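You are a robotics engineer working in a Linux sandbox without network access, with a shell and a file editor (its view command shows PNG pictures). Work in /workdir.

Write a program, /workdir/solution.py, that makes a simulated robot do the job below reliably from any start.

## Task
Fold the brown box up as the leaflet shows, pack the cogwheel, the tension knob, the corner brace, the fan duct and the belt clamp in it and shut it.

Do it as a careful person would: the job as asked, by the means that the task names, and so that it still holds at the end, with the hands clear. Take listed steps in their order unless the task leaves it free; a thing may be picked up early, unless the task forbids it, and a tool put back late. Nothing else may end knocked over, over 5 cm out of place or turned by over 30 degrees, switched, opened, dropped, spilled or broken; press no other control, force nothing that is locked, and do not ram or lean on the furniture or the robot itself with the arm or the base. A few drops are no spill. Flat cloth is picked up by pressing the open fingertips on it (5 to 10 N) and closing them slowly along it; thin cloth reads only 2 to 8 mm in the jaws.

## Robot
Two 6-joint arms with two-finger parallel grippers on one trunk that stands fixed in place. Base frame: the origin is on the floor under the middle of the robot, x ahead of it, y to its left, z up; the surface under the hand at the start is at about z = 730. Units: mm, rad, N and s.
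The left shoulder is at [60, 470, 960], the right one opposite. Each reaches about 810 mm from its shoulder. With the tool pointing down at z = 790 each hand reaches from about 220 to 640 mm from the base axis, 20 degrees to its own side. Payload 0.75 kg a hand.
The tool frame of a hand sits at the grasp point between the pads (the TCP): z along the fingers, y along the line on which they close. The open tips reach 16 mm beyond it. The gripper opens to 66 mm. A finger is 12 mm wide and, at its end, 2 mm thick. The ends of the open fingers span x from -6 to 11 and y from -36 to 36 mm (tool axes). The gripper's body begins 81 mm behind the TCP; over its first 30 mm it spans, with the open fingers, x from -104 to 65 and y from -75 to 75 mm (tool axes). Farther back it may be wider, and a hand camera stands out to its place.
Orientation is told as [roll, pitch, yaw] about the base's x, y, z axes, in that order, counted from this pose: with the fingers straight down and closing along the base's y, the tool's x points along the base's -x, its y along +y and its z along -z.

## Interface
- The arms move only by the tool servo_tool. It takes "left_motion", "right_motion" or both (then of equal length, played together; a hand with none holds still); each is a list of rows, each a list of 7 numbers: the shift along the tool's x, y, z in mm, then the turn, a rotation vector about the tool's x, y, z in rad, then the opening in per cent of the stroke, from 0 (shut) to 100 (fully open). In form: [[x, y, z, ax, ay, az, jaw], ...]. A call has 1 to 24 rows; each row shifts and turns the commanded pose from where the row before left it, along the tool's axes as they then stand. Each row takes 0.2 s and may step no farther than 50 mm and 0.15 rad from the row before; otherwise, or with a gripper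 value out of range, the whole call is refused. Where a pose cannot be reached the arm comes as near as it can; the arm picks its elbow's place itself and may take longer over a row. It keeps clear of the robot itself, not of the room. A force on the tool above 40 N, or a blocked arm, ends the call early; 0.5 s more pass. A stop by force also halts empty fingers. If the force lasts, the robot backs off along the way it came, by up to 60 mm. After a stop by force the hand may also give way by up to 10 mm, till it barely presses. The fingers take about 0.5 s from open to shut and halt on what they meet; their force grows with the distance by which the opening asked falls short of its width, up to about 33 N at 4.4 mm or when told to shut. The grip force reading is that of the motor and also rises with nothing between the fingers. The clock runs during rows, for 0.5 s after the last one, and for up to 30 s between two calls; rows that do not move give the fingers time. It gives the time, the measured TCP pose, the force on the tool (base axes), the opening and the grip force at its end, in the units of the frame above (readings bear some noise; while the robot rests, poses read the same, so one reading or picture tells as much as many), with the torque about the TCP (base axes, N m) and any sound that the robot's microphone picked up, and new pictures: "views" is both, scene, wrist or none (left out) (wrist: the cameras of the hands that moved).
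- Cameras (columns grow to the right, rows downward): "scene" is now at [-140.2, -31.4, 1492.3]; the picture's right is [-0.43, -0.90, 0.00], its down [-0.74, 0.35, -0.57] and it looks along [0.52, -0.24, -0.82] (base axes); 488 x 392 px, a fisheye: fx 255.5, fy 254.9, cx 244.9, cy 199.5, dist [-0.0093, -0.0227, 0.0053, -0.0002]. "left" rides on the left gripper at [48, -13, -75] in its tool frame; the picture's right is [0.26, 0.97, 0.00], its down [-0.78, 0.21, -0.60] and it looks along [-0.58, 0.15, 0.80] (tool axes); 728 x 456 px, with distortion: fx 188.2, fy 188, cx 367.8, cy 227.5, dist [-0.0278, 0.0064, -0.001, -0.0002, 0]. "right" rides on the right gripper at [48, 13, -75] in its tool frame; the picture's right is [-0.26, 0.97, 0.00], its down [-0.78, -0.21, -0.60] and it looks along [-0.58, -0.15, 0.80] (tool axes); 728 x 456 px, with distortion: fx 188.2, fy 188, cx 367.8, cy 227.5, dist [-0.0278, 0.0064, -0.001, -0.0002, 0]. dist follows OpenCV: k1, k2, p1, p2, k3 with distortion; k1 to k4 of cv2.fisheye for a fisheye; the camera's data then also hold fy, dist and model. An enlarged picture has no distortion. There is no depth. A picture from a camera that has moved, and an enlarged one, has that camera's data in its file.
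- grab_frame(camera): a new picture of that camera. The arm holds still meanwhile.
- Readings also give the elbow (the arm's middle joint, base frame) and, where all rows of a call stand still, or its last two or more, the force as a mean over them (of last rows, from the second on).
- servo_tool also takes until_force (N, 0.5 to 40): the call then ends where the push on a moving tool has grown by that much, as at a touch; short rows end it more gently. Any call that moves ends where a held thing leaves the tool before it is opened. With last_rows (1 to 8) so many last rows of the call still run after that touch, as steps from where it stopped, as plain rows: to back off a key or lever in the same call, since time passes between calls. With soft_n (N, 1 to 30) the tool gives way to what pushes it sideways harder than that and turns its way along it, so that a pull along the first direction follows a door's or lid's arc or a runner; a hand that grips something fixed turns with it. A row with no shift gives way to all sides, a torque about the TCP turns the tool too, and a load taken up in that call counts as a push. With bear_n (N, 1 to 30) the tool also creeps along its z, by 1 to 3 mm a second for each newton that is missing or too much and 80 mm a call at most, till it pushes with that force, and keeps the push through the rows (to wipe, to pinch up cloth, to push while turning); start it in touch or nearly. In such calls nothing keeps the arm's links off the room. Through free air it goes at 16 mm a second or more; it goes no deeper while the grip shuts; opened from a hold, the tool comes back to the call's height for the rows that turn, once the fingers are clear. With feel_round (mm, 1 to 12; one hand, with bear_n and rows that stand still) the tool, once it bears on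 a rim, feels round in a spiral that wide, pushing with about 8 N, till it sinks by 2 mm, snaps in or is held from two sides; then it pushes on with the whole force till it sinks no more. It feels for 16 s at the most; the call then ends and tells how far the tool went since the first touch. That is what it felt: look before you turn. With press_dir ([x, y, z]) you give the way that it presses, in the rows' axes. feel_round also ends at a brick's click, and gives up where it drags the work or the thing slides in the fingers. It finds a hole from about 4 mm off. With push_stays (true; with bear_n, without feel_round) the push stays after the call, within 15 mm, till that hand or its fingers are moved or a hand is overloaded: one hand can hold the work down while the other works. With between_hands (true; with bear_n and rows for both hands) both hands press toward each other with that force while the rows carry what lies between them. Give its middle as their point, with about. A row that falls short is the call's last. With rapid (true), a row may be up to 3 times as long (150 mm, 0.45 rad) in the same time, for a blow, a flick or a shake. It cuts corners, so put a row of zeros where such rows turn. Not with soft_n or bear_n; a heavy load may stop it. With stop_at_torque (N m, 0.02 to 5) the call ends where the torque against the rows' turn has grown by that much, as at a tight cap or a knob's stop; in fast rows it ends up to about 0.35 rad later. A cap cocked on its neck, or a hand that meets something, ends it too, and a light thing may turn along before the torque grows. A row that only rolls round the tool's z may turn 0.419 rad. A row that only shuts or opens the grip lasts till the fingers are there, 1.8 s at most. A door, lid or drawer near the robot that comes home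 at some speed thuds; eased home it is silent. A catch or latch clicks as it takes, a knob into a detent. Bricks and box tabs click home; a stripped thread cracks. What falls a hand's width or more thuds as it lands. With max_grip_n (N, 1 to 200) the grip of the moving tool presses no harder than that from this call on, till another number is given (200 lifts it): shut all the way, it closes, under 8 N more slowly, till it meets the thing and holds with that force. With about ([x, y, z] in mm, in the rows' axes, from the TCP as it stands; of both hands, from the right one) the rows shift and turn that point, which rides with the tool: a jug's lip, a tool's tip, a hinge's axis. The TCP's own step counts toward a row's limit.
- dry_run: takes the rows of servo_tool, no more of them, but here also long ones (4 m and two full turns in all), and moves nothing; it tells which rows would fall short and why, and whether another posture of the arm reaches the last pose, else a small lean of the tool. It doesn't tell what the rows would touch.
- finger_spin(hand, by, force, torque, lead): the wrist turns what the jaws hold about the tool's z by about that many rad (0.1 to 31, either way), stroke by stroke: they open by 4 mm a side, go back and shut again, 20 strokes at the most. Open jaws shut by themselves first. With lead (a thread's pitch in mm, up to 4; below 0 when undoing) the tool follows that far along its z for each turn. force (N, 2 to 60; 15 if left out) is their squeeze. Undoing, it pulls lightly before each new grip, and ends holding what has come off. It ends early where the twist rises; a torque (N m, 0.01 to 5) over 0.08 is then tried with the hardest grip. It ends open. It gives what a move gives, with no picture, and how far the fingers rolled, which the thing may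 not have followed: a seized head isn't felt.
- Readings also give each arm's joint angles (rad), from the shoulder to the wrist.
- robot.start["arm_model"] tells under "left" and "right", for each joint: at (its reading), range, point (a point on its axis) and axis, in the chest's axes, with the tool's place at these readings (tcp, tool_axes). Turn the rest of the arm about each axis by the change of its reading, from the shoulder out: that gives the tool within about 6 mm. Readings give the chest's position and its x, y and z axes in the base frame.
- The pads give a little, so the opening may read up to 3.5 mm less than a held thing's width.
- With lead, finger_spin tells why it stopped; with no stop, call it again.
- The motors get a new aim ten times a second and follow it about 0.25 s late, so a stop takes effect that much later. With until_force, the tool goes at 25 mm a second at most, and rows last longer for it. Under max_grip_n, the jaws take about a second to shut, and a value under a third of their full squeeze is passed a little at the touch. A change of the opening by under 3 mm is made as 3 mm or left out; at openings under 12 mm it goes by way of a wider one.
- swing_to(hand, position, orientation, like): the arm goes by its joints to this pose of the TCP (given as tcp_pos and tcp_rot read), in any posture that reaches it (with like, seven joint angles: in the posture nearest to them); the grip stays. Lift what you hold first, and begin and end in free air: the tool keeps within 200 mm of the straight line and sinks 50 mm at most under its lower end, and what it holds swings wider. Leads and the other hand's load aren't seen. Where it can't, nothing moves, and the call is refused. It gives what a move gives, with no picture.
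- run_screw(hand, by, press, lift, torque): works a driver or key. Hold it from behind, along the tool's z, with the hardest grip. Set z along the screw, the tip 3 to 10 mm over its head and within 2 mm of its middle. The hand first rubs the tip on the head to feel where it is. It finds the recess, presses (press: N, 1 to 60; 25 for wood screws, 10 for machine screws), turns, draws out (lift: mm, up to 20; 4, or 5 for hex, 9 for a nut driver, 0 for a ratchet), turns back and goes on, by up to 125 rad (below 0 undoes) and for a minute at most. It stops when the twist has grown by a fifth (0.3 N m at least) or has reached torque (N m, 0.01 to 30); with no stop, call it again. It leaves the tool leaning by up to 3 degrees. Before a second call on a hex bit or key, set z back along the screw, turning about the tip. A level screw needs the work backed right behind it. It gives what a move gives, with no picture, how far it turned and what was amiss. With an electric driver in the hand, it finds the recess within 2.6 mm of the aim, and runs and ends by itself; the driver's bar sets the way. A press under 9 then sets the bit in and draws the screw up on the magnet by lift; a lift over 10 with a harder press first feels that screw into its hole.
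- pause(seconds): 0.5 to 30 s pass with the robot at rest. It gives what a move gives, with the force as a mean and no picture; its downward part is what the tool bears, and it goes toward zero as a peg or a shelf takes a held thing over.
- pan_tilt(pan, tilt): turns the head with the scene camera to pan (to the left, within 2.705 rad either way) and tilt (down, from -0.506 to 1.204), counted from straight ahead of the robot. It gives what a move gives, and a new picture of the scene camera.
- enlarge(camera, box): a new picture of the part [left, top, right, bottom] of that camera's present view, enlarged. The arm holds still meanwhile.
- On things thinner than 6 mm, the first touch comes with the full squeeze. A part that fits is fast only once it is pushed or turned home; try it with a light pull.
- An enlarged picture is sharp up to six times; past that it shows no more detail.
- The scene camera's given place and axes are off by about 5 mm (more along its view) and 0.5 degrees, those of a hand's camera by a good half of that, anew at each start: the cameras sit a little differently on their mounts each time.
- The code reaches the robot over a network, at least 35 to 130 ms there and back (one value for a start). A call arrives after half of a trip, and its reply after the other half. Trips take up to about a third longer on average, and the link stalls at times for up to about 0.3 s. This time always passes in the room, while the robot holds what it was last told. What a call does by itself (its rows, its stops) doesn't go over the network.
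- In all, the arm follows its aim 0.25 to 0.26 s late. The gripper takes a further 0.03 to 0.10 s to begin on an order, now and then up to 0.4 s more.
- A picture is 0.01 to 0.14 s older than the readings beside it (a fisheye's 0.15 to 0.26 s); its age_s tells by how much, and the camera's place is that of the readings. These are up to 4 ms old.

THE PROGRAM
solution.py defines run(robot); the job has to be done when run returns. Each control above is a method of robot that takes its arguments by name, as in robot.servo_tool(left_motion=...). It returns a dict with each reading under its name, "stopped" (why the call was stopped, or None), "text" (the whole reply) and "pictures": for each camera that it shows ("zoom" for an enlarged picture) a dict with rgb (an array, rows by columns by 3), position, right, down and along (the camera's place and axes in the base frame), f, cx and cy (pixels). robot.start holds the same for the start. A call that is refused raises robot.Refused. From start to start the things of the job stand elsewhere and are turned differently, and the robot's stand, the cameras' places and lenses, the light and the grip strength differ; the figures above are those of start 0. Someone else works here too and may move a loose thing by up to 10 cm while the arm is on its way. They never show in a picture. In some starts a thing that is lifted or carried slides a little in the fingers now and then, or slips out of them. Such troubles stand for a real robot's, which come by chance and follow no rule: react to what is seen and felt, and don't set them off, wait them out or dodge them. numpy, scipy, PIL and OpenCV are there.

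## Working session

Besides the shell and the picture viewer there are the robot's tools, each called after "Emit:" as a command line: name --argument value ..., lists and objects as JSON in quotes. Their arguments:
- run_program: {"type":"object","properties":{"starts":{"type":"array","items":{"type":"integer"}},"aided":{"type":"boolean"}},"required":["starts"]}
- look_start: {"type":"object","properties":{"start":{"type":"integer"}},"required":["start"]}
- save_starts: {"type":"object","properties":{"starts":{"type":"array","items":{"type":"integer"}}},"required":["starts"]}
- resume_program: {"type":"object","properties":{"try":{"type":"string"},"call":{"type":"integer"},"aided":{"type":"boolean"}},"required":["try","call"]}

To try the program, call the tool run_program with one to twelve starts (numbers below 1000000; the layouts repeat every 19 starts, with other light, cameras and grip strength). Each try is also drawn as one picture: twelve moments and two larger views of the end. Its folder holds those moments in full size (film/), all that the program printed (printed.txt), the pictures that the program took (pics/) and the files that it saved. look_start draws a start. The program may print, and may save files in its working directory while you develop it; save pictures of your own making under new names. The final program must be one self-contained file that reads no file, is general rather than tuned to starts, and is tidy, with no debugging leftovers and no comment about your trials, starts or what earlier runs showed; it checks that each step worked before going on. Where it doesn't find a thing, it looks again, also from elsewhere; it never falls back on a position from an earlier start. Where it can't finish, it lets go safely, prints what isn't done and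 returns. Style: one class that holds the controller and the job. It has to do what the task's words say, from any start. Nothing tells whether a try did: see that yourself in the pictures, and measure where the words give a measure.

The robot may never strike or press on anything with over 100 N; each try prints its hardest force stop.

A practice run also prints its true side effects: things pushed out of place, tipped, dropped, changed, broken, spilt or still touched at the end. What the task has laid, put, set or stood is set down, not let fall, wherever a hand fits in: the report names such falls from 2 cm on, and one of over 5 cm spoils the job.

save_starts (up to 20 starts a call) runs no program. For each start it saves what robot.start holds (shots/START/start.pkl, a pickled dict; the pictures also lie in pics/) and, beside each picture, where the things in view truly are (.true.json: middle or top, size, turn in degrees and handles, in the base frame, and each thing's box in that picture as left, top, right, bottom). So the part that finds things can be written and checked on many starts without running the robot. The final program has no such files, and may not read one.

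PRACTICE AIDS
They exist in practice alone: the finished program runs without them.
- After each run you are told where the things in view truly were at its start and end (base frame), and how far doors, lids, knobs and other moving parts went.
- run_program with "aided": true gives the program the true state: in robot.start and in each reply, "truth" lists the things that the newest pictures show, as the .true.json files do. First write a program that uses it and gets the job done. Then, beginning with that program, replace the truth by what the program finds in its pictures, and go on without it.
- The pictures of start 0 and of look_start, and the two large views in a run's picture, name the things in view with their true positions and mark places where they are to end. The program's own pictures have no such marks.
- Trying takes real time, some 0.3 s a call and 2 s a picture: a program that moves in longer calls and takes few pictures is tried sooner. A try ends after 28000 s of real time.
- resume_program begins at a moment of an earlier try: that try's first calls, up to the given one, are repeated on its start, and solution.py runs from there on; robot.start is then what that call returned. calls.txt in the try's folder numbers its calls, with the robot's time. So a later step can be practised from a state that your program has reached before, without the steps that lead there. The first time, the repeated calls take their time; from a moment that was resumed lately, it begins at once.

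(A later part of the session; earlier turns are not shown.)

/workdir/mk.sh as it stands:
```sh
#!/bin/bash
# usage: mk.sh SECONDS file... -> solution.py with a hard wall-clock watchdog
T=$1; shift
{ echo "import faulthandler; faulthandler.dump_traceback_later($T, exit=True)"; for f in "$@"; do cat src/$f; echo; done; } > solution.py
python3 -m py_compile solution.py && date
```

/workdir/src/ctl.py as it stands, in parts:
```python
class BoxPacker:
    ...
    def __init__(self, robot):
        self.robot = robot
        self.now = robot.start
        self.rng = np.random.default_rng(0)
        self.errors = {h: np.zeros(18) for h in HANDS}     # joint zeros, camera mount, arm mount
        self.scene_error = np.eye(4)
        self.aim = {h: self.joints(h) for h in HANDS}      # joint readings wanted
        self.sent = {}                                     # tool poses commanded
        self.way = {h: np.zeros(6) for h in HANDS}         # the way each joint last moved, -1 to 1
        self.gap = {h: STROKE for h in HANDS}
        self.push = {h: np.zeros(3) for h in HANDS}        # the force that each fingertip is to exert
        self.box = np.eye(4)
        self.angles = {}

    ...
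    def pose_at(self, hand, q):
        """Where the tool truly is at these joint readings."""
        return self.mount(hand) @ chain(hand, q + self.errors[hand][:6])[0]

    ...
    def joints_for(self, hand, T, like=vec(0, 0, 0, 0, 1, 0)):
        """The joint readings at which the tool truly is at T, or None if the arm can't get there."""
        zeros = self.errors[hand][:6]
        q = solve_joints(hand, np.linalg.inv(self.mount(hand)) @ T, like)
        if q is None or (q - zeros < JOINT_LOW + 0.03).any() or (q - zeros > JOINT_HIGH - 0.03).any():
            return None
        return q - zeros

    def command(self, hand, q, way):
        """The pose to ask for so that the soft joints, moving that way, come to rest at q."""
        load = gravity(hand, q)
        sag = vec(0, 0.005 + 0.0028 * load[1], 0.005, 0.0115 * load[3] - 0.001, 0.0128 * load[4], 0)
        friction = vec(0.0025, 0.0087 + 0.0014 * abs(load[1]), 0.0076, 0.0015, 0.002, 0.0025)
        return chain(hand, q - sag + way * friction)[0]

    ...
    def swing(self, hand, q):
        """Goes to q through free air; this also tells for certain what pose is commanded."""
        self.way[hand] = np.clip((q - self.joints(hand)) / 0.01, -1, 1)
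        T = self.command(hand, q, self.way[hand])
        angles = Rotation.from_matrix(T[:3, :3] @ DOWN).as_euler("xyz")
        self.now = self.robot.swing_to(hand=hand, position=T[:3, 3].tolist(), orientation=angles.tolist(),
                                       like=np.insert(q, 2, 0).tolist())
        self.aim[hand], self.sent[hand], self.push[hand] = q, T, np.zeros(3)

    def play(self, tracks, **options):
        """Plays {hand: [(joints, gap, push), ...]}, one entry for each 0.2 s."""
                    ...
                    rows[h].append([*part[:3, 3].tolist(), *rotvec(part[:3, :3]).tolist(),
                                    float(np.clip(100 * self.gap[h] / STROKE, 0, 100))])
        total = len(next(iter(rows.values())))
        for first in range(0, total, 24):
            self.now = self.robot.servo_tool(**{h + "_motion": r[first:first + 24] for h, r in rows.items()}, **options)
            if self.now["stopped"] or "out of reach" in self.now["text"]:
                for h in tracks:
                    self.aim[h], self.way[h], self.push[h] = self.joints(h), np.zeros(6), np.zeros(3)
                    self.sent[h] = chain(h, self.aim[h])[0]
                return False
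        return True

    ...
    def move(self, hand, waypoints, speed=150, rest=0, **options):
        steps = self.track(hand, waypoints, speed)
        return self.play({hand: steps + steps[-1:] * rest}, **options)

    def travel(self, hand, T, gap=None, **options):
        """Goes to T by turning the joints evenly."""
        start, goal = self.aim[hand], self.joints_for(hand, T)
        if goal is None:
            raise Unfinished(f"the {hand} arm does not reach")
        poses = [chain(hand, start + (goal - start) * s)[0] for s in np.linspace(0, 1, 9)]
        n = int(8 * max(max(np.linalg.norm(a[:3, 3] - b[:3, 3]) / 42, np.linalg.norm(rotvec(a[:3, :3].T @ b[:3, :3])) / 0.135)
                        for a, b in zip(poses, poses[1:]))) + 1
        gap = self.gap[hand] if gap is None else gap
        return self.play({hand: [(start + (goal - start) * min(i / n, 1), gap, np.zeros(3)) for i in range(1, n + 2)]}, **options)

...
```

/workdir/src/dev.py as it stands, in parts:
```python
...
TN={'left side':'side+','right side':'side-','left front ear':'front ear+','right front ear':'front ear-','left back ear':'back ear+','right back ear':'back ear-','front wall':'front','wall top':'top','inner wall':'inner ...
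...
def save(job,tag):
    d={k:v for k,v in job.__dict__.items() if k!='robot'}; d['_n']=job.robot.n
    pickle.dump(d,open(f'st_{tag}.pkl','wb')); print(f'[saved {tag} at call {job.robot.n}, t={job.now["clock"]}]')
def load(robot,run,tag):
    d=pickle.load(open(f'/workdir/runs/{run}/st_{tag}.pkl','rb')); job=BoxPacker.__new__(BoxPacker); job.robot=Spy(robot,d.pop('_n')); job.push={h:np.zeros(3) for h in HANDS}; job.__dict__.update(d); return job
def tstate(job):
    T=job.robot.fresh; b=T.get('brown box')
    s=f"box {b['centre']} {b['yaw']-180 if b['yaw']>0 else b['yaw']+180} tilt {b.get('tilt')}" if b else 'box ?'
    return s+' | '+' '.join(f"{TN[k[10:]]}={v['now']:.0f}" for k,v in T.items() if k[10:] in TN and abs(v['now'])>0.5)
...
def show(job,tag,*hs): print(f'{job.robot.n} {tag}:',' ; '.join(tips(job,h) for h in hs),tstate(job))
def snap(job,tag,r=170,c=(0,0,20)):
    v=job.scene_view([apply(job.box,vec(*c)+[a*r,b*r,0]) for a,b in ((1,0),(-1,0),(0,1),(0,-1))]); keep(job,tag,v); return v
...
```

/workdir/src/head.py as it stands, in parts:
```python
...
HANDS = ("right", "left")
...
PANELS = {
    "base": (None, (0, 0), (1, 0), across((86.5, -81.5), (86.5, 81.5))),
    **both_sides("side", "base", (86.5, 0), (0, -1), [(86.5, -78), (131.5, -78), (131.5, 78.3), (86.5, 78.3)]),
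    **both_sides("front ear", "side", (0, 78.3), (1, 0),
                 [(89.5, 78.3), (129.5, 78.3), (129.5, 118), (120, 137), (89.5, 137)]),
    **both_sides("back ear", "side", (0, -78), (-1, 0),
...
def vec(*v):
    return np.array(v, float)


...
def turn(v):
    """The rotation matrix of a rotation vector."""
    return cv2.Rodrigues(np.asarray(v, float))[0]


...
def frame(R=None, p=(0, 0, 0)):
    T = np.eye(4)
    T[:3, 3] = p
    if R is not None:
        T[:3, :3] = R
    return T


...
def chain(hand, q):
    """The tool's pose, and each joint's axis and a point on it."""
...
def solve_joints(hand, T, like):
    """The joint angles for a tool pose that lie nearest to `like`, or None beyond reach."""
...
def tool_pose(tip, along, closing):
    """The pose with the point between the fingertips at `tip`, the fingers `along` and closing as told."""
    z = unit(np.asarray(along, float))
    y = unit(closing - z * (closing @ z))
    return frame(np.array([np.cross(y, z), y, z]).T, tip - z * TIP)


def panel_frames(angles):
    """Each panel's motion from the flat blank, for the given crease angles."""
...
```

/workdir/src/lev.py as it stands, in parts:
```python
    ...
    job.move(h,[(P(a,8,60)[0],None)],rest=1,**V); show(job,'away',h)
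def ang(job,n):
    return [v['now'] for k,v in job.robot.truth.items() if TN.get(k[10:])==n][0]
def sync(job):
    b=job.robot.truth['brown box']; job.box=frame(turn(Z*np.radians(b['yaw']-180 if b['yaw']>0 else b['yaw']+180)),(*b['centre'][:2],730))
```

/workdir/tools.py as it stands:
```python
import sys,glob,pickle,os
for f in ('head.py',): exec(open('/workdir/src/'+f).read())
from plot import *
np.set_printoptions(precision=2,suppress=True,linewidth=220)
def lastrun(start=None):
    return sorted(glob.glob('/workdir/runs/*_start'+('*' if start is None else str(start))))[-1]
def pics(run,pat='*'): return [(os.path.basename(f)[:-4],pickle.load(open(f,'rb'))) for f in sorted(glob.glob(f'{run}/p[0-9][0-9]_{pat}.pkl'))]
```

```bash
cd /workdir; ls v runs | head -80; cat vw.py; python3 -c "
import json
d=json.load(open('shots/18/pics/000_scene.true.json')) if False else None
"; ls shots/18 shots/18/pics 2>/dev/null
```

```text
runs:
002_start0
003_start0
004_start7
005_start18
005_start5
006_start18
006_start5
007_start18
008_start18
009_start18
010_start18
011_start18
012_start18
013_start18
014_start18
015_start18
016_start18
017_start18
018_start18
019_start18
020_start18

v:
a.png
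b.png
m1.png
m2.png
from tools import *
run=lastrun() if len(sys.argv)<2 or sys.argv[1]=='-' else sorted(glob.glob('/workdir/runs/'+sys.argv[1]+'*'))[-1]
pat=sys.argv[2] if len(sys.argv)>2 else '*'
n=int(sys.argv[3]) if len(sys.argv)>3 else 3
sc=float(sys.argv[4]) if len(sys.argv)>4 else 1
ims=[]
for f in sorted(glob.glob(f'{run}/p[0-9]*_{pat}.png')):
    im=cv2.imread(f); im=np.clip(im*(130/max(im.mean(),1)) ,0,255).astype(np.uint8) if im.mean()<110 else im
    im=cv2.resize(im,None,fx=sc,fy=sc,interpolation=cv2.INTER_AREA)
    cv2.putText(im,os.path.basename(f)[:-4],(4,16),0,0.55,(0,255,255),2); ims.append(im)
cv2.imwrite('v/a.png',grid(ims,min(n,len(ims)))); print(run,len(ims))
shots/18:
pics
start.pkl

shots/18/pics:
000_left.json
000_left.png
000_left.true.json
000_right.json
000_right.png
000_right.true.json
000_scene.json
000_scene.png
000_scene.true.json
```

View /workdir/start0/pics/000_scene.png

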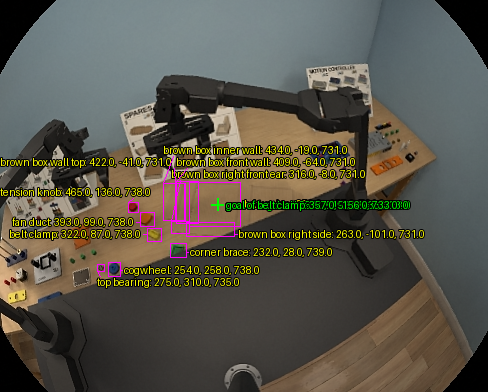

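```bash
cd /workdir; python3 -c "
import json
d=json.load(open('shots/18/pics/000_scene.true.json'))
for t in (d if isinstance(d,list) else d.get('things',d)):
    print(t)
" | cut -c1-400; cat tools.py | head -60
```

```text
{'name': 'brown box', 'centre': [404.0, -144.0, 731.0], 'size': [173.0, 163.0, 3.0], 'yaw': 170.0, 'tilt': 0, 'foot_top_z': [730.0, 733.0], 'box': [319, 157, 374, 214]}
{'name': 'cogwheel', 'centre': [613.0, 172.0, 738.0], 'size': [41.0, 41.0, 17.0], 'yaw': -156.0, 'tilt': 0, 'foot_top_z': [730.0, 747.0], 'box': [280, 113, 291, 122]}
{'name': 'brown box inside', 'top': [404.0, -146.0, 733.0], 'size': [146.0, 126.0], 'yaw': 170.0}
{'name': 'tension knob', 'centre': [462.0, 131.0, 738.0], 'size': [34.0, 34.0, 17.0], 'yaw': 95.0, 'tilt': 0, 'foot_top_z': [730.0, 747.0], 'box': [279, 141, 288, 150]}
{'name': 'corner brace', 'centre': [564.0, 105.0, 739.0], 'size': [40.0, 40.0, 18.0], 'yaw': -170.0, 'tilt': 0, 'foot_top_z': [730.0, 748.0], 'box': [292, 123, 304, 135]}
{'name': 'fan duct', 'centre': [473.0, 245.0, 738.0], 'size': [38.0, 40.0, 17.0], 'yaw': 7.0, 'tilt': 0, 'foot_top_z': [730.0, 747.0], 'box': [251, 128, 263, 140]}
{'name': 'belt clamp', 'centre': [398.0, 122.0, 738.0], 'size': [42.0, 24.0, 17.0], 'yaw': 79.0, 'tilt': 0, 'foot_top_z': [730.0, 747.0], 'box': [274, 153, 287, 164]}
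{'name': 'brown box right side', 'centre': [297.0, -125.0, 731.0], 'moves': 'turns', 'axis': [0.18, 0.98, 0.0], 'pivot': [319.0, -129.0, 731.0], 'now': -0.0, 'shut_open': [90.0, 0.0], 'box': [315, 190, 359, 224]}
{'name': 'top bearing', 'centre': [375.0, 360.0, 735.0], 'size': [22.0, 22.0, 11.0], 'yaw': -90.0, 'tilt': 0, 'foot_top_z': [730.0, 741.0]}
{'name': 'bed spacer', 'centre': [440.0, 375.0, 738.0], 'size': [16.0, 16.0, 16.0], 'yaw': -90.0, 'tilt': 0, 'foot_top_z': [730.0, 746.0]}
{'name': 'hand knob', 'centre': [315.0, 360.0, 739.0], 'size': [28.0, 28.0, 18.0], 'yaw': -90.0, 'tilt': 0, 'foot_top_z': [730.0, 748.0], 'box': [207, 150, 215, 159]}
{'name': 'brown box right front ear', 'centre': [316.0, -20.0, 731.0], 'handles': [[324.0, 1.0, 731.0]], 'moves': 'turns', 'axis': [0.98, -0.18, 0.0], 'pivot': [310.0, -48.0, 731.0], 'now': -0.0, 'shut_open': [90.0, 0.0], 'box': [301, 183, 320, 200]}
{'name': 'brown box front wall', 'centre': [423.0, -42.0, 731.0], 'moves': 'turns', 'axis': [0.98, -0.18, 0.0], 'pivot': [419.0, -64.0, 731.0], 'now': -0.0, 'shut_open': [90.0, 0.0], 'box': [308, 151, 339, 191]}
{'name': 'brown box right back ear', 'centre': [278.0, -227.0, 731.0], 'handles': [[279.0, -246.0, 731.0]], 'moves': 'turns', 'axis': [-0.98, 0.18, 0.0], 'pivot': [282.0, -202.0, 731.0], 'now': 0.0, 'shut_open': [90.0, 0.0], 'box': [354, 214, 370, 229]}
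{'name': 'brown box wall top', 'centre': [427.0, -16.0, 731.0], 'moves': 'turns', 'axis': [0.98, -0.18, 0.0], 'pivot': [427.0, -20.0, 731.0], 'now': -0.0, 'shut_open': [90.0, 0.0], 'box': [307, 151, 328, 183]}
{'name': 'brown box back wall', 'centre': [386.0, -247.0, 731.0], 'moves': 'turns', 'axis': [-0.98, 0.18, 0.0], 'pivot': [390.0, -225.0, 731.0], 'now': -0.0, 'shut_open': [90.0, 0.0], 'box': [358, 179, 383, 220]}
import sys,glob,pickle,os
for f in ('head.py',): exec(open('/workdir/src/'+f).read())
from plot import *
np.set_printoptions(precision=2,suppress=True,linewidth=220)
def lastrun(start=None):
    return sorted(glob.glob('/workdir/runs/*_start'+('*' if start is None else str(start))))[-1]
def pics(run,pat='*'): return [(os.path.basename(f)[:-4],pickle.load(open(f,'rb'))) for f in sorted(glob.glob(f'{run}/p[0-9][0-9]_{pat}.pkl'))]
```

```bash
cd /workdir
cat > src/fold.py <<'E'

    # ---- folding

    def crease(self, name):
        """A frame at the middle of a panel's crease: x toward its free edge when flat, z up from its parent."""
        parent, _, axis, _ = PANELS[name]
        out = np.cross(Z, vec(*axis, 0))
        return self.box @ panel_frames(self.angles)[parent] @ frame(np.array([out, np.cross(Z, out), Z]).T, (*GRIPS[name][0], 0))

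    @staticmethod
    def astride(crease, inner, lean, gap, flip):
        """The pose with the fingers across a crease and the inner fingertip at (x, z), leaning inward."""
        closing = vec(np.cos(lean), 0, np.sin(lean))
        return crease @ tool_pose(vec(inner[0], 0, inner[1]) + closing * gap / 2, np.cross(Y, closing), closing * flip)
E
cat > src/x8.py <<'E'
GRIPS={'side+':((86.5,0),45),'side-':((-86.5,0),45),'wing+':((82,-215),36.5),'wing-':((-82,-215),36.5),'flap':((0,-279),36),'inner':((0,133.4),42.6)}
V=dict(views='scene'); rad=np.radians
def edge(L,a): return vec(L*np.cos(a)+1.5*np.sin(a),1.5+L*np.sin(a)-1.5*np.cos(a))
def lever(job,h,name,d,a0,a1,flip,squeeze=7,press=22,shove=4,verbose=False):
    C=job.crease(name); L=GRIPS[name][1]; inner=vec(-d,3)
    e=edge(L,a0)-inner; psi0=np.arctan2(-3,e[0]); c=-e[0]*np.sin(psi0)+e[1]*np.cos(psi0)
    def P(a,extra=0,up=0):
        e=edge(L,a)-inner; n=np.hypot(*e); psi=np.arctan2(e[1],e[0])-np.arcsin(c/n); g=np.sqrt(n*n-c*c)+extra
        return job.astride(C,inner+(0,up),psi,g,flip),g
    room=min(6,65.9-P(a0)[1]); F0=-Z*press; F=F0-C[:3,0]*shove
    job.travel(h,*P(a0,room,55)); job.move(h,[P(a0,room,8)],rest=1)
    job.move(h,[P(a0,room),(*P(a0,room),F0)],speed=30,rest=1)
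    T,g=P(a0); job.move(h,[(T,g-squeeze,F)],speed=20,rest=2)
    for a in np.linspace(a0,a1,5)[1:]:
        T,g=P(a); job.move(h,[(T,g-squeeze,F)],speed=20,**V); show(job,f'a{np.degrees(a):.0f}',h)
    T,g=P(a,8); job.move(h,[(T,min(g,66),F0*0.5),(T,min(g,66)),(P(a,8,10)[0],min(g,66))],speed=40)
    job.move(h,[(P(a,8,60)[0],None)],rest=1,**V); show(job,'away',h)
def scoop(job,h,name,a0,flip,h0=5,sq=6):
    C=job.crease(name); L=GRIPS[name][1]; p=edge(L,a0)[1]-h0
    def P(a):
        e=edge(L,a); hh=e[1]-p; u=(hh-1.5)/np.tan(a)-1.5/np.sin(a); g=e[0]-u
        return job.astride(C,(u,hh),0,g,flip),g
    g0=edge(L,a0)[0]+14
    job.travel(h,job.astride(C,(-7,60),0,g0,flip),g0); job.move(h,[(job.astride(C,(-7,h0),0,g0,flip),g0)],speed=80,rest=1,**V); show(job,'down',h)
    for a in np.linspace(a0,rad(90),6):
        T,g=P(a); job.move(h,[(T,max(g-sq,0))],speed=25,**V); show(job,f'sc{np.degrees(a):.0f}',h)
    return L-p
def held(job,name,C,r,a,flip): 
    return job.astride(C,(r*np.cos(a)-1.5*np.sin(a),1.5+r*np.sin(a)+1.5*np.cos(a)),a-np.pi/2,3,flip)
def run(robot):
    job=load(robot,'007_start18','cal'); h='right'; n='side+'; flip=1
    lever(job,h,n,12,0,rad(32),flip); sync(job)
    lever(job,h,n,16,rad(ang(job,n)),rad(62),flip); sync(job); snap(job,'lev2')
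    scoop(job,h,n,rad(ang(job,n)),flip); sync(job)
    job.move(h,[(job.pose_at(h,job.aim[h]),40)]); job.move(h,[(frame(p=(0,0,40))@job.pose_at(h,job.aim[h]),40)],**V); show(job,'released',h); sync(job)
    save(job,'scooped')
E
./mk.sh 400 head.py ctl.py see.py fold.py dev.py lev.py x8.py
```

```text
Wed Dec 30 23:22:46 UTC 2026
```

Emit:
resume_program --try "007_start18" --call 22 --aided true

```text
start 18: the program crashed; ended at 79 s after 16 calls; force stops 0; side effects: spares box is still touched; spares box left side is still touched; picture: runs/021_start18/film.png
truly, at the start (base frame, mm): brown box middle [404.0, -144.0, 731.0], turned 170.0 degrees; cogwheel middle [613.0, 172.0, 738.0], turned -156.0 degrees; brown box inside top [404.0, -146.0, 733.0], turned 170.0 degrees; tension knob middle [462.0, 131.0, 738.0], turned 95.0 degrees; corner brace middle [564.0, 105.0, 739.0], turned -170.0 degrees; fan duct middle [473.0, 245.0, 738.0], turned 7.0 degrees; belt clamp middle [398.0, 122.0, 738.0], turned 79.0 degrees; brown box right side middle [297.0, -125.0, 731.0], turned to -0.0 degrees (shut 90.0, open 0.0); top bearing middle [375.0, 360.0, 735.0], turned -90.0 degrees; bed spacer middle [440.0, 375.0, 738.0], turned -90.0 degrees; hand knob middle [315.0, 360.0, 739.0], turned -90.0 degrees; brown box right front ear middle [316.0, -20.0, 731.0], turned to -0.0 degrees (shut 90.0, open 0.0); brown box front wall middle [423.0, -42.0, 731.0], turned to -0.0 degrees (shut 90.0, open 0.0); brown box right back ear middle [278.0, -227.0, 731.0], turned to 0.0 degrees (shut 90.0, open 0.0); brown box wall top middle [427.0, -16.0, 731.0], turned to -0.0 degrees (shut 90.0, open 0.0); brown box back wall middle [386.0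, -247.0, 731.0], turned to -0.0 degrees (shut 90.0, open 0.0)
truly, at the end (base frame, mm): brown box middle [398.0, -142.0, 731.0], turned 167.0 degrees; cogwheel middle [613.0, 172.0, 738.0], turned -156.0 degrees; brown box inside top [398.0, -144.0, 733.0], turned 167.0 degrees; tension knob middle [462.0, 131.0, 738.0], turned 95.0 degrees; corner brace middle [564.0, 105.0, 739.0], turned -170.0 degrees; fan duct middle [473.0, 245.0, 738.0], turned 7.0 degrees; belt clamp middle [398.0, 122.0, 738.0], turned 79.0 degrees; brown box left side middle [501.0, -165.0, 744.0], turned to 34.0 degrees (shut 90.0, open 0.0); brown box left back ear middle [478.0, -266.0, 744.0], turned to 0.0 degrees (shut 90.0, open 0.0); brown box left front ear middle [524.0, -61.0, 744.0], turned to 0.0 degrees (shut 90.0, open 0.0); brown box back wall middle [375.0, -244.0, 732.0], turned to 0.0 degrees (shut 90.0, open 0.0); brown box front wall middle [421.0, -41.0, 732.0], turned to 0.0 degrees (shut 90.0, open 0.0); brown box wall top middle [426.0, -15.0, 732.0], turned to -0.0 degrees (shut 90.0, open 0.0); brown box inner wall middle [432.0, 10.0, 732.0], turned to -0.0 degrees (shut 90.0, open 0.0); box leaflet middle [692.0, -150.0, 863.0], turned -88.0 degrees; brown box right side middle [291.0, -119.0, 732.0], turned to 0.0 degrees (shut 90.0, open 0.0)
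truly, parts that move: brown box right side turns from 90 (shut) to 0 (open) degrees: -0 at the start, -0 to -0 on the way, 0 at the end; brown box right front ear turns from 90 (shut) to 0 (open) degrees: -0 at the start, -0 to -0 on the way, -0 at the end; brown box front wall turns from 90 (shut) to 0 (open) degrees: -0 at the start, -0 to -0 on the way, 0 at the end; brown box right back ear turns from 90 (shut) to 0 (open) degrees: 0 at the start, 0 to 0 on the way, 0 at the end; brown box wall top turns from 90 (shut) to 0 (open) degrees: -0 at the start, -0 to -0 on the way, -0 at the end; brown box back wall turns from 90 (shut) to 0 (open) degrees: -0 at the start, -0 to -0 on the way, 0 at the end; brown box lid flap turns from 90 (shut) to 0 (open) degrees: 0 at the start, 0 to 0 on the way, 0 at the end; brown box lid turns from 90 (shut) to 0 (open) degrees: -0 at the start, -0 to -0 on the way, -0 at the end
27 a8: r tips [129.5  -3.4   6.8] [76.6 -2.8  4.5] w 52.9 gf 5.1 F [20.6 13.4 21.4] box [402.0, -144.0, 731.0] -11.0 tilt 0 | side+=6
28 a16: r tips [128.3  -4.6  12. ] [76.5 -3.7  3.9] w 52.5 gf 5.1 F [18.8 11.5 22.9] box [402.0, -144.0, 731.0] -11.0 tilt 0 | side+=14
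29 a24: r tips [126.2  -5.1  17.5] [75.8 -4.3  3.8] w 52.2 gf 4.6 F [18.8 12.1 21.9] box [402.0, -144.0, 731.0] -11.0 tilt 0 | side+=22
30 a32: r tips [123.2  -4.2  23. ] [75.5 -3.5  4. ] w 51.4 gf 6.8 F [15.2 11.  23.4] box [402.0, -143.0, 731.0] -11.0 tilt 0 | side+=29
32 away: r tips [133.2  -0.6  87.6] [75.1 -0.6 63.5] w 62.9 gf 0.1 F [ 0.1  0.2 -7. ] box [399.0, -143.0, 732.0] -11.0 tilt 0 | side+=8
37 a22: r tips [129.4  -3.6  10.9] [72.  -2.8  4.7] w 57.7 gf 10.9 F [19.6 12.9 21.7] box [399.0, -143.0, 731.0] -12.0 tilt 0 | side+=20
38 a35: r tips [125.   -3.8  20.8] [71.1 -2.8  5.1] w 56.2 gf 11.3 F [18.3 13.2 22.4] box [398.0, -142.0, 731.0] -13.0 tilt 0 | side+=34
Traceback (most recent call last):
  File "solution.py", line 621, in run
    lever(job,h,n,16,rad(ang(job,n)),rad(62),flip); sync(job); snap(job,'lev2')
    ~~~~~^^^^^^^^^^^^^^^^^^^^^^^^^^^^^^^^^^^^^^^^^
  File "solution.py", line 603, in lever
    T,g=P(a); job.move(h,[(T,g-squeeze,F)],speed=20,**V); show(job,f'a{np.degrees(a):.0f}',h)
              ~~~~~~~~^^^^^^^^^^^^^^^^^^^^^^^^^^^^^^^^^^
  File "solution.py", line 318, in move
    steps = self.track(hand, waypoints, speed)
  File "solution.py", line 312, in track
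    raise Unfinished(f"the {hand} arm does not reach")
<run_path>.Unfinished: the right arm does not reach
```

```bash
cd /workdir; cat > b1.py <<'E'
import sys
for f in ('head.py','ctl.py','see.py','fold.py','dev.py'): pass
exec('\n'.join(open('src/'+f).read() for f in ('head.py','ctl.py','see.py','fold.py','dev.py','x8.py')))
class R: 
    start={}; Refused=Exception
job=load(R,'007_start18','cal')
np.set_printoptions(precision=2)
for n in ('side+','side-','wing+','wing-','flap'):
  C=job.crease(n)
  for flip in (1,-1):
    q=vec(0,0,0,0,1,0); print(n,flip)
    for t in (0,15,30,48):
        T=job.astride(C,(-10,5),rad(t),30,flip); q=solve_joints('right',T,q); print('   ',t,q)
E
python3 b1.py
```

```text
side+ 1
    0 [0.62 0.9  1.2  0.   1.05 2.37]
    15 [ 0.7   0.79  1.43 -0.29  0.77  2.65]
    30 [ 0.79  0.75  1.6  -0.78  0.63 -3.14]
    48 [ 0.89  0.78  1.72 -1.39  0.73 -2.48]
side+ -1
    0 [ 0.62  0.9   1.2   0.    1.05 -0.77]
    15 [ 0.7   0.79  1.43 -0.29  0.77 -0.49]
    30 [ 0.79  0.75  1.6  -0.78  0.63  0.  ]
    48 [ 0.89  0.78  1.72 -1.39  0.73  0.66]
side- 1
    0 [ 0.93  0.61  1.78  0.    0.75 -0.45]
    15 [ 0.82  0.68  1.65  0.27  0.97 -0.74]
    30 [ 0.73  0.8   1.48  0.43  1.23 -0.88]
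    48 [ 0.64  0.99  1.25  0.58  1.56 -0.95]
side- -1
    0 [0.93 0.61 1.78 0.   0.75 2.69]
    15 [0.82 0.68 1.65 0.27 0.97 2.4 ]
    30 [0.73 0.8  1.48 0.43 1.23 2.26]
    48 [0.64 0.99 1.25 0.58 1.56 2.19]
wing+ 1
    0 [0.24 0.56 1.89 0.   0.69 2.  ]
    15 [ 0.31  0.47  2.1  -0.36  0.36  2.39]
    30 [ 0.39  0.45  2.28 -1.7   0.28 -2.5 ]
    48 [ 0.51  0.54  2.42 -2.32  0.71 -1.75]
wing+ -1
    0 [ 0.24  0.56  1.89  0.    0.69 -1.14]
    15 [ 0.31  0.47  2.1  -0.36  0.36 -0.75]
    30 [ 0.39  0.45  2.28 -1.7   0.28  0.65]
    48 [ 0.51  0.54  2.42 -2.32  0.71  1.39]
wing- 1
    0 [ 0.53  0.29  2.47  0.    0.38 -0.85]
    15 [ 0.41  0.38  2.31  0.23  0.69 -1.17]
    30 [ 0.32  0.51  2.12  0.29  0.99 -1.29]
    48 [ 0.25  0.71  1.9   0.33  1.34 -1.35]
wing- -1
    0 [0.53 0.29 2.47 0.   0.38 2.29]
    15 [0.41 0.38 2.31 0.23 0.69 1.97]
    30 [0.32 0.51 2.12 0.29 0.99 1.85]
    48 [0.25 0.71 1.9  0.33 1.34 1.79]
flap 1
    0 [ 0.15  0.36  2.32  0.    0.46 -2.8 ]
    15 [ 0.32  0.41  2.23 -0.38  0.66 -2.32]
    30 [ 0.46  0.52  2.11 -0.53  0.92 -2.09]
    48 [ 0.57  0.69  1.94 -0.61  1.23 -1.95]
flap -1
    0 [0.15 0.36 2.32 0.   0.46 0.34]
    15 [ 0.32  0.41  2.23 -0.38  0.66  0.82]
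    30 [ 0.46  0.52  2.11 -0.53  0.92  1.05]
    48 [ 0.57  0.69  1.94 -0.61  1.23  1.19]
```

```bash
cd /workdir; sed -i "s/n='side+'; flip=1/n='side+'; flip=-1/" src/x8.py; ./mk.sh 400 head.py ctl.py see.py fold.py dev.py lev.py x8.py
```

```text
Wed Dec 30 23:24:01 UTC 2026
```

Emit:
resume_program --try "007_start18" --call 22 --aided true

```text
start 18: the program ran to its end; ended at 99 s after 31 calls; force stops 0; side effects: none; picture: runs/022_start18/film.png
truly, at the start (base frame, mm): brown box middle [404.0, -144.0, 731.0], turned 170.0 degrees; cogwheel middle [613.0, 172.0, 738.0], turned -156.0 degrees; brown box inside top [404.0, -146.0, 733.0], turned 170.0 degrees; tension knob middle [462.0, 131.0, 738.0], turned 95.0 degrees; corner brace middle [564.0, 105.0, 739.0], turned -170.0 degrees; fan duct middle [473.0, 245.0, 738.0], turned 7.0 degrees; belt clamp middle [398.0, 122.0, 738.0], turned 79.0 degrees; brown box right side middle [297.0, -125.0, 731.0], turned to -0.0 degrees (shut 90.0, open 0.0); top bearing middle [375.0, 360.0, 735.0], turned -90.0 degrees; bed spacer middle [440.0, 375.0, 738.0], turned -90.0 degrees; hand knob middle [315.0, 360.0, 739.0], turned -90.0 degrees; brown box right front ear middle [316.0, -20.0, 731.0], turned to -0.0 degrees (shut 90.0, open 0.0); brown box front wall middle [423.0, -42.0, 731.0], turned to -0.0 degrees (shut 90.0, open 0.0); brown box right back ear middle [278.0, -227.0, 731.0], turned to 0.0 degrees (shut 90.0, open 0.0); brown box wall top middle [427.0, -16.0, 731.0], turned to -0.0 degrees (shut 90.0, open 0.0); brown box back wall middle [386.0, -247.0, 731.0], turned to -0.0 degrees (shut 90.0, open 0.0)
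truly, at the end (base frame, mm): brown box middle [378.0, -141.0, 732.0], turned 170.0 degrees; cogwheel middle [613.0, 172.0, 738.0], turned -156.0 degrees; brown box inside top [378.0, -143.0, 733.0], turned 170.0 degrees; tension knob middle [462.0, 131.0, 738.0], turned 95.0 degrees; corner brace middle [564.0, 105.0, 739.0], turned -170.0 degrees; fan duct middle [473.0, 245.0, 738.0], turned 7.0 degrees; belt clamp middle [398.0, 122.0, 738.0], turned 79.0 degrees; brown box left side middle [484.0, -159.0, 741.0], turned to 23.6 degrees (shut 90.0, open 0.0); brown box left front ear middle [502.0, -54.0, 741.0], turned to 0.0 degrees (shut 90.0, open 0.0); brown box left back ear middle [467.0, -262.0, 740.0], turned to 0.0 degrees (shut 90.0, open 0.0); brown box front wall middle [396.0, -39.0, 732.0], turned to 0.1 degrees (shut 90.0, open 0.0); brown box back wall middle [361.0, -244.0, 732.0], turned to -0.0 degrees (shut 90.0, open 0.0); brown box wall top middle [400.0, -13.0, 732.0], turned to -0.0 degrees (shut 90.0, open 0.0); brown box inner wall middle [405.0, 12.0, 732.0], turned to -0.0 degrees (shut 90.0, open 0.0); box leaflet middle [692.0, -150.0, 863.0], turned -88.0 degrees; brown box right side middle [271.0, -123.0, 732.0], turned to 0.0 degrees (shut 90.0, open 0.0)
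truly, parts that move: brown box right side turns from 90 (shut) to 0 (open) degrees: -0 at the start, -0 to -0 on the way, 0 at the end; brown box right front ear turns from 90 (shut) to 0 (open) degrees: -0 at the start, -0 to -0 on the way, -0 at the end; brown box front wall turns from 90 (shut) to 0 (open) degrees: -0 at the start, -0 to 0.1 on the way, 0.1 at the end; brown box right back ear turns from 90 (shut) to 0 (open) degrees: 0 at the start, 0 to 0 on the way, 0 at the end; brown box wall top turns from 90 (shut) to 0 (open) degrees: -0 at the start, -0 to -0 on the way, -0 at the end; brown box back wall turns from 90 (shut) to 0 (open) degrees: -0 at the start, -0 to 0.1 on the way, -0 at the end; brown box lid flap turns from 90 (shut) to 0 (open) degrees: 0 at the start, 0 to 0 on the way, 0 at the end; brown box lid turns from 90 (shut) to 0 (open) degrees: -0 at the start, -0 to -0 on the way, -0 at the end
0 tilt 0 | side+=6
28 a16: r tips [75.9 -2.9  4.3] [128.9  -3.4  12.6] w 53.6 gf 9.1 F [19.3 12.9 22.1] box [402.0, -144.0, 731.0] -11.0 tilt 0 | side+=14
29 a24: r tips [74.9 -3.5  4.1] [126.3  -3.9  18.2] w 53.3 gf 8.1 F [17.4 11.9 23.8] box [402.0, -144.0, 731.0] -11.0 tilt 0 | side+=21
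30 a32: r tips [74.7 -2.9  5. ] [118.4  -3.4  22.1] w 47.0 gf 0.2 F [11.8 10.1 24.7] box [401.0, -144.0, 731.0] -11.0 tilt 0 | side+=5
32 away: r tips [74.3 -0.6 62.2] [133.2  -0.8  86.4] w 63.6 gf 0.0 F [-1.  -0.9 -6.6] box [400.0, -144.0, 732.0] -11.0 tilt 0 | side+=5
37 a19: r tips [73.6 -4.3  4.3] [128.7  -4.5  10.9] w 55.5 gf 2.9 F [20.1 12.6 22. ] box [399.0, -144.0, 731.0] -11.0 tilt 0 | side+=17
38 a33: r tips [72.2 -4.6  3.7] [124.   -4.8  20.3] w 54.4 gf 4.4 F [16.6 13.  22.4] box [398.0, -144.0, 731.0] -12.0 tilt 0 | side+=31
39 a48: r tips [72.7 -3.9  4.6] [118.7  -4.1  29.8] w 52.5 gf 5.9 F [11.6  8.5 26.6] box [398.0, -144.0, 731.0] -12.0 tilt 0 | side+=44
   !! 40 servo_tool stopped in row 4 (right hand): the held thing left the tool; the commanded pose is now the measured one
40 a62: r tips [75.  -3.1  5.8] [110.1  -3.4  35.4] w 45.9 gf 0.1 F [-1.  -1.6  3.8] box [388.0, -143.0, 731.0] -11.0 tilt 0 | side+=24
42 away: r tips [71.7  6.  74.6] [118.3   5.  115.2] w 61.8 gf 0.0 F [ 5.8  9.1 -6.6] box [386.0, -142.0, 732.0] -10.0 tilt 0 | side+=24
45 down: r tips [82.8  4.5 14.8] [138.7   4.5  15.3] w 55.9 gf 0.1 F [3.4 3.7 2.9] box [386.0, -142.0, 732.0] -10.0 tilt 0 | side+=24
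46 sc24: r tips [96.3  4.3 14.4] [127.7   4.2  14.6] w 31.4 gf 0.0 F [-8.1 -6.6  3.3] box [385.0, -142.0, 732.0] -10.0 tilt 0 | side+=24
47 sc37: r tips [105.9   5.   22.3] [122.5   4.9  22.5] w 16.6 gf 0.1 F [-2.1 -1.9 -5.3] box [378.0, -141.0, 732.0] -10.0 tilt 0 | side+=24
48 sc50: r tips [106.2   4.1  30.3] [114.3   4.   30.4] w 8.1 gf 0.1 F [ 7.1  7.4 -5.2] box [378.0, -141.0, 732.0] -10.0 tilt 0 | side+=24
49 sc64: r tips [103.1   5.4  37.4] [106.8   5.4  37.5] w 3.7 gf 0.0 F [12.4 12.3 -4.3] box [378.0, -141.0, 732.0] -10.0 tilt 0 | side+=24
50 sc77: r tips [97.   4.8 40.2] [97.   4.8 40.2] w 0.0 gf 17.5 F [12.7 13.4 -5. ] box [378.0, -141.0, 732.0] -10.0 tilt 0 | side+=24
51 sc90: r tips [88.5  4.5 42.3] [88.5  4.5 42.3] w 0.0 gf 18.4 F [11.8 12.9 -4.8] box [378.0, -141.0, 732.0] -10.0 tilt 0 | side+=24
53 released: r tips [75.8  5.2 82.3] [115.8   5.   82.8] w 40.0 gf 0.0 F [ 2.5  3.1 -6.3] box [378.0, -141.0, 732.0] -10.0 tilt 0 | side+=24
[saved scooped at call 53, t=98.5]
```

```bash
cd /workdir; python3 - <<'E'
s=open('src/ctl.py').read()
s=s.replace("""                    self.sent[h] = chain(h, self.aim[h])[0]
""","""                    self.sent[h] = self.command(h, self.aim[h], self.way[h])
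                    self.unsure.add(h)
""")
s=s.replace("""        self.aim[hand], self.sent[hand], self.push[hand] = q, T, np.zeros(3)
""","""        self.aim[hand], self.sent[hand], self.push[hand] = q, T, np.zeros(3)
        self.unsure.discard(hand)
""")
s=s.replace("""        start, goal = self.aim[hand], self.joints_for(hand, T)
""","""        if hand in self.unsure:
            self.swing(hand, self.aim[hand])
        start, goal = self.aim[hand], self.joints_for(hand, T)
""")
s=s.replace("""        self.way = {h: np.zeros(6) for h in HANDS}         # the way""","""        self.unsure = set()                                # hands whose command a stop has reset
        self.way = {h: np.zeros(6) for h in HANDS}         # the way""")
open('src/ctl.py','w').write(s)
s=open('src/dev.py').read()
s=s.replace("job.push={h:np.zeros(3) for h in HANDS}; job.__dict__","job.push={h:np.zeros(3) for h in HANDS}; job.unsure=set(); job.__dict__")
s+='''
def ang(job,n):
    return [v['now'] for k,v in job.robot.truth.items() if TN.get(k[10:])==n][0]
def sync(job):
    b=job.robot.truth['brown box']; job.box=frame(turn(Z*np.radians(b['yaw']-180 if b['yaw']>0 else b['yaw']+180)),(*b['centre'][:2],730))
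V=dict(views='scene'); rad=np.radians
'''
open('src/dev.py','w').write(s)
E
cat > src/y1.py <<'E'
GRIPS={'side+':((86.5,0),45),'side-':((-86.5,0),45),'wing+':((82,-215),36.5),'wing-':((-82,-215),36.5),'flap':((0,-279),36),'inner':((0,133.4),42.6)}
def edge(L,a): return vec(L*np.cos(a)+1.5*np.sin(a),1.5+L*np.sin(a)-1.5*np.cos(a))
def lever(job,h,name,d,a0,a1,flip,squeeze=7,press=22,shove=4,rows=4):
    C=job.crease(name); L=GRIPS[name][1]; inner=vec(-d,3)
    e=edge(L,a0)-inner; psi0=np.arctan2(-3,e[0]); c=-e[0]*np.sin(psi0)+e[1]*np.cos(psi0)
    def P(a,extra=0,up=0):
        e=edge(L,a)-inner; n=np.hypot(*e); psi=np.arctan2(e[1],e[0])-np.arcsin(c/n); g=np.sqrt(n*n-c*c)+extra
        return job.astride(C,inner+(0,up),psi,g,flip),g
    room=min(6,65.9-P(a0)[1]); F0=-Z*press; F=F0-C[:3,0]*shove
    job.travel(h,*P(a0,room,55)); job.move(h,[P(a0,room,8)],rest=1)
    job.move(h,[P(a0,room),(*P(a0,room),F0)],speed=30,rest=1)
    T,g=P(a0); job.move(h,[(T,g-squeeze,F)],speed=20,rest=1,**V); show(job,'sq',h)
    job.move(h,[(P(a)[0],P(a)[1]-squeeze,F) for a in np.linspace(a0,a1,rows+1)[1:]],speed=300,**V); show(job,f'a{np.degrees(a1):.0f}',h)
    T,g=P(a1,8); job.move(h,[(P(a1,8,10)[0],min(g,66)),(P(a1,8,60)[0],None)],speed=100,**V); print('      =>',tstate(job)); sync(job)
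def scoop(job,h,name,a0,flip,h0=5,sq=6):
    C=job.crease(name); L=GRIPS[name][1]; p=edge(L,a0)[1]-h0
    def P(a):
        e=edge(L,a); hh=e[1]-p; u=(hh-1.5)/np.tan(a)-1.5/np.sin(a); g=e[0]-u
        return job.astride(C,(u,hh),0,g,flip),g
    g0=edge(L,a0)[0]+14
    job.travel(h,job.astride(C,(-7,60),0,g0,flip),g0); job.move(h,[(job.astride(C,(-7,h0),0,g0,flip),g0)],speed=80,rest=1,**V); show(job,'down',h)
    for a in np.linspace(a0,rad(90),6):
        T,g=P(a); job.move(h,[(T,max(g-sq,0))],speed=25,**V); show(job,f'sc{np.degrees(a):.0f}',h)
    return L-p
def held(job,name,C,r,a,flip): 
    return job.astride(C,(r*np.cos(a)-1.5*np.sin(a),1.5+r*np.sin(a)+1.5*np.cos(a)),a-np.pi/2,3,flip)
def release(job,h,gap=40,up=45):
    job.move(h,[(job.pose_at(h,job.aim[h]),gap)]); job.move(h,[(frame(p=(0,0,up))@job.pose_at(h,job.aim[h]),gap)],**V); print('      released',tstate(job)); sync(job)
E
cat > src/x8.py <<'E'
def run(robot):
    job=load(robot,'007_start18','cal'); h='right'
    for n,flip in (('side+',-1),('flap',-1)):
        lever(job,h,n,12,0,rad(36),flip,squeeze=9,rows=4)
        lever(job,h,n,15,rad(ang(job,n)),rad(62),flip,squeeze=9,rows=5)
        scoop(job,h,n,rad(ang(job,n)),flip); release(job,h)
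    save(job,'scooped')
E
./mk.sh 400 head.py ctl.py see.py fold.py dev.py y1.py x8.py
```

```text
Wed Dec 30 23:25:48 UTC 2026
```

Emit:
resume_program --try "007_start18" --call 22 --aided true

```text
start 18: the program ran to its end; ended at 127 s after 46 calls; force stops 1, the hardest at 41 N; side effects: none; picture: runs/023_start18/film.png
truly, at the start (base frame, mm): brown box middle [404.0, -144.0, 731.0], turned 170.0 degrees; cogwheel middle [613.0, 172.0, 738.0], turned -156.0 degrees; brown box inside top [404.0, -146.0, 733.0], turned 170.0 degrees; tension knob middle [462.0, 131.0, 738.0], turned 95.0 degrees; corner brace middle [564.0, 105.0, 739.0], turned -170.0 degrees; fan duct middle [473.0, 245.0, 738.0], turned 7.0 degrees; belt clamp middle [398.0, 122.0, 738.0], turned 79.0 degrees; brown box right side middle [297.0, -125.0, 731.0], turned to -0.0 degrees (shut 90.0, open 0.0); top bearing middle [375.0, 360.0, 735.0], turned -90.0 degrees; bed spacer middle [440.0, 375.0, 738.0], turned -90.0 degrees; hand knob middle [315.0, 360.0, 739.0], turned -90.0 degrees; brown box right front ear middle [316.0, -20.0, 731.0], turned to -0.0 degrees (shut 90.0, open 0.0); brown box front wall middle [423.0, -42.0, 731.0], turned to -0.0 degrees (shut 90.0, open 0.0); brown box right back ear middle [278.0, -227.0, 731.0], turned to 0.0 degrees (shut 90.0, open 0.0); brown box wall top middle [427.0, -16.0, 731.0], turned to -0.0 degrees (shut 90.0, open 0.0); brown box back wall middle [386.0, -247.0, 731.0], turned to -0.0 degrees (shut 90.0, open 0.0)
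truly, at the end (base frame, mm): brown box middle [378.0, -108.0, 732.0], turned 169.0 degrees; cogwheel middle [613.0, 172.0, 738.0], turned -156.0 degrees; brown box inside top [378.0, -110.0, 733.0], turned 169.0 degrees; tension knob middle [462.0, 131.0, 738.0], turned 95.0 degrees; corner brace middle [564.0, 105.0, 739.0], turned -170.0 degrees; fan duct middle [473.0, 245.0, 738.0], turned 7.0 degrees; belt clamp middle [398.0, 122.0, 738.0], turned 79.0 degrees; brown box lid flap middle [320.0, -400.0, 733.0], turned to 4.0 degrees (shut 90.0, open 0.0); brown box lid middle [338.0, -308.0, 732.0], turned to -0.0 degrees (shut 90.0, open 0.0); brown box left lid wing middle [435.0, -330.0, 732.0], turned to 0.1 degrees (shut 90.0, open 0.0); brown box right lid wing middle [241.0, -291.0, 732.0], turned to 0.2 degrees (shut 90.0, open 0.0); brown box back wall middle [358.0, -210.0, 732.0], turned to 0.0 degrees (shut 90.0, open 0.0); stepper driver middle [325.0, -585.0, 742.0], turned -82.0 degrees; brown box left back ear middle [459.0, -230.0, 747.0], turned to 0.0 degrees (shut 90.0, open 0.0); stepper driver middle [385.0, -585.0, 742.0], turned -81.0 degrees; brown box right back ear middle [251.0, -189.0, 732.0], turned to 0.1 degrees (shut 90.0, open 0.0)
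truly, parts that move: brown box right side turns from 90 (shut) to 0 (open) degrees: -0 at the start, -0 to 0.4 on the way, 0.4 at the end; brown box right front ear turns from 90 (shut) to 0 (open) degrees: -0 at the start, -0 to -0 on the way, -0 at the end; brown box front wall turns from 90 (shut) to 0 (open) degrees: -0 at the start, -0 to 0.2 on the way, 0.1 at the end; brown box right back ear turns from 90 (shut) to 0 (open) degrees: 0 at the start, 0 to 0.1 on the way, 0.1 at the end; brown box wall top turns from 90 (shut) to 0 (open) degrees: -0 at the start, -0 to -0 on the way, -0 at the end; brown box back wall turns from 90 (shut) to 0 (open) degrees: -0 at the start, -0 to -0 on the way, 0 at the end; brown box lid flap turns from 90 (shut) to 0 (open) degrees: 0 at the start, 0 to 4.8 on the way, 4 at the end; brown box lid turns from 90 (shut) to 0 (open) degrees: -0 at the start, -0 to -0 on the way, -0 at the end
x [387.0, -139.0, 732.0] -11.0 tilt 0 | side+=61
41 sc63: r tips [100.1   2.1  32.3] [105.6   2.1  32.3] w 5.5 gf 9.4 F [10.4 10.4 -3.8] box [388.0, -139.0, 732.0] -11.0 tilt 0 | side+=72
42 sc76: r tips [93.8  1.  34.1] [96.   1.  34.1] w 2.2 gf 22.7 F [11.7 12.6 -3.3] box [389.0, -140.0, 732.0] -11.0 tilt 0 | side+=87
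43 sc90: r tips [85.9  0.2 34.8] [88.1  0.2 34.8] w 2.2 gf 23.1 F [11.7 12.8 -3.7] box [381.0, -139.0, 732.0] -11.0 tilt 0 | side+=87
      released box [368.0, -138.0, 732.0] -10.0 tilt 0 | side+=44
49 sq: r tips [  -0.1 -271.3    4. ] [  -0.  -316.     1.1] w 44.8 gf 12.8 F [ -3.  -11.5  26.6] box [369.0, -138.0, 732.0] -10.0 tilt 0 | 
50 a36: r tips [  -0.7 -271.1    4.5] [  -1.  -302.5   17.4] w 34.0 gf 0.1 F [ -8.1 -12.9  23.5] box [374.0, -131.0, 732.0] -11.0 tilt 0 | flap=1
      => box [374.0, -127.0, 732.0] -11.0 tilt 0 | flap=1
55 sq: r tips [  -0.5 -269.4    4. ] [  -0.7 -316.7    1.1] w 47.4 gf 10.7 F [ -3.4 -12.3  21.3] box [374.0, -127.0, 732.0] -11.0 tilt 0 | flap=1
56 a62: r tips [   0.  -266.7    4.7] [   0.1 -290.1   23.4] w 30.0 gf 0.1 F [ -8.3 -17.7  28.4] box [378.0, -116.0, 732.0] -11.0 tilt 0 | flap=5
   !! 57 servo_tool stopped in row 2 (right hand): the force on the tool passed its limit at 41 N (the readings are from after the stop); the commanded pose is now the measured one
      => box [378.0, -116.0, 732.0] -11.0 tilt 0 | flap=5
60 down: r tips [  -0.  -273.5    5.6] [  -0.  -323.1    5.5] w 49.6 gf 0.0 F [1.4 2.  5.4] box [378.0, -113.0, 732.0] -12.0 tilt 0 | flap=5
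61 sc5: r tips [   2.  -304.5    5.8] [   2.  -310.8    5.8] w 6.3 gf 0.3 F [ 7.3  5.2 -6.2] box [378.0, -108.0, 732.0] -11.0 tilt 0 | flap=3
62 sc22: r tips [   2.5 -310.    15.5] [   2.5 -310.    15.5] w 0.0 gf 17.6 F [ 7.4  4.3 -7.7] box [378.0, -108.0, 732.0] -11.0 tilt 0 | flap=4
63 sc39: r tips [   1.1 -306.4   25.5] [   1.1 -306.4   25.5] w 0.0 gf 17.8 F [-3.  -2.5 -8.6] box [378.0, -108.0, 732.0] -11.0 tilt 0 | flap=4
64 sc56: r tips [   1.9 -298.5   33. ] [   1.9 -298.5   33. ] w 0.0 gf 17.9 F [-2.4 -2.1 -7.9] box [378.0, -108.0, 732.0] -11.0 tilt 0 | flap=4
65 sc73: r tips [   1.6 -289.    38.5] [   1.6 -289.    38.5] w 0.0 gf 18.1 F [-3.  -2.2 -8.6] box [378.0, -108.0, 732.0] -11.0 tilt 0 | flap=4
66 sc90: r tips [   0.6 -278.    40.4] [   0.6 -278.    40.4] w 0.0 gf 18.1 F [-6.1 -4.7  0.4] box [378.0, -108.0, 732.0] -11.0 tilt 0 | flap=4
      released box [378.0, -108.0, 732.0] -11.0 tilt 0 | flap=4
[saved scooped at call 68, t=127.0]
```

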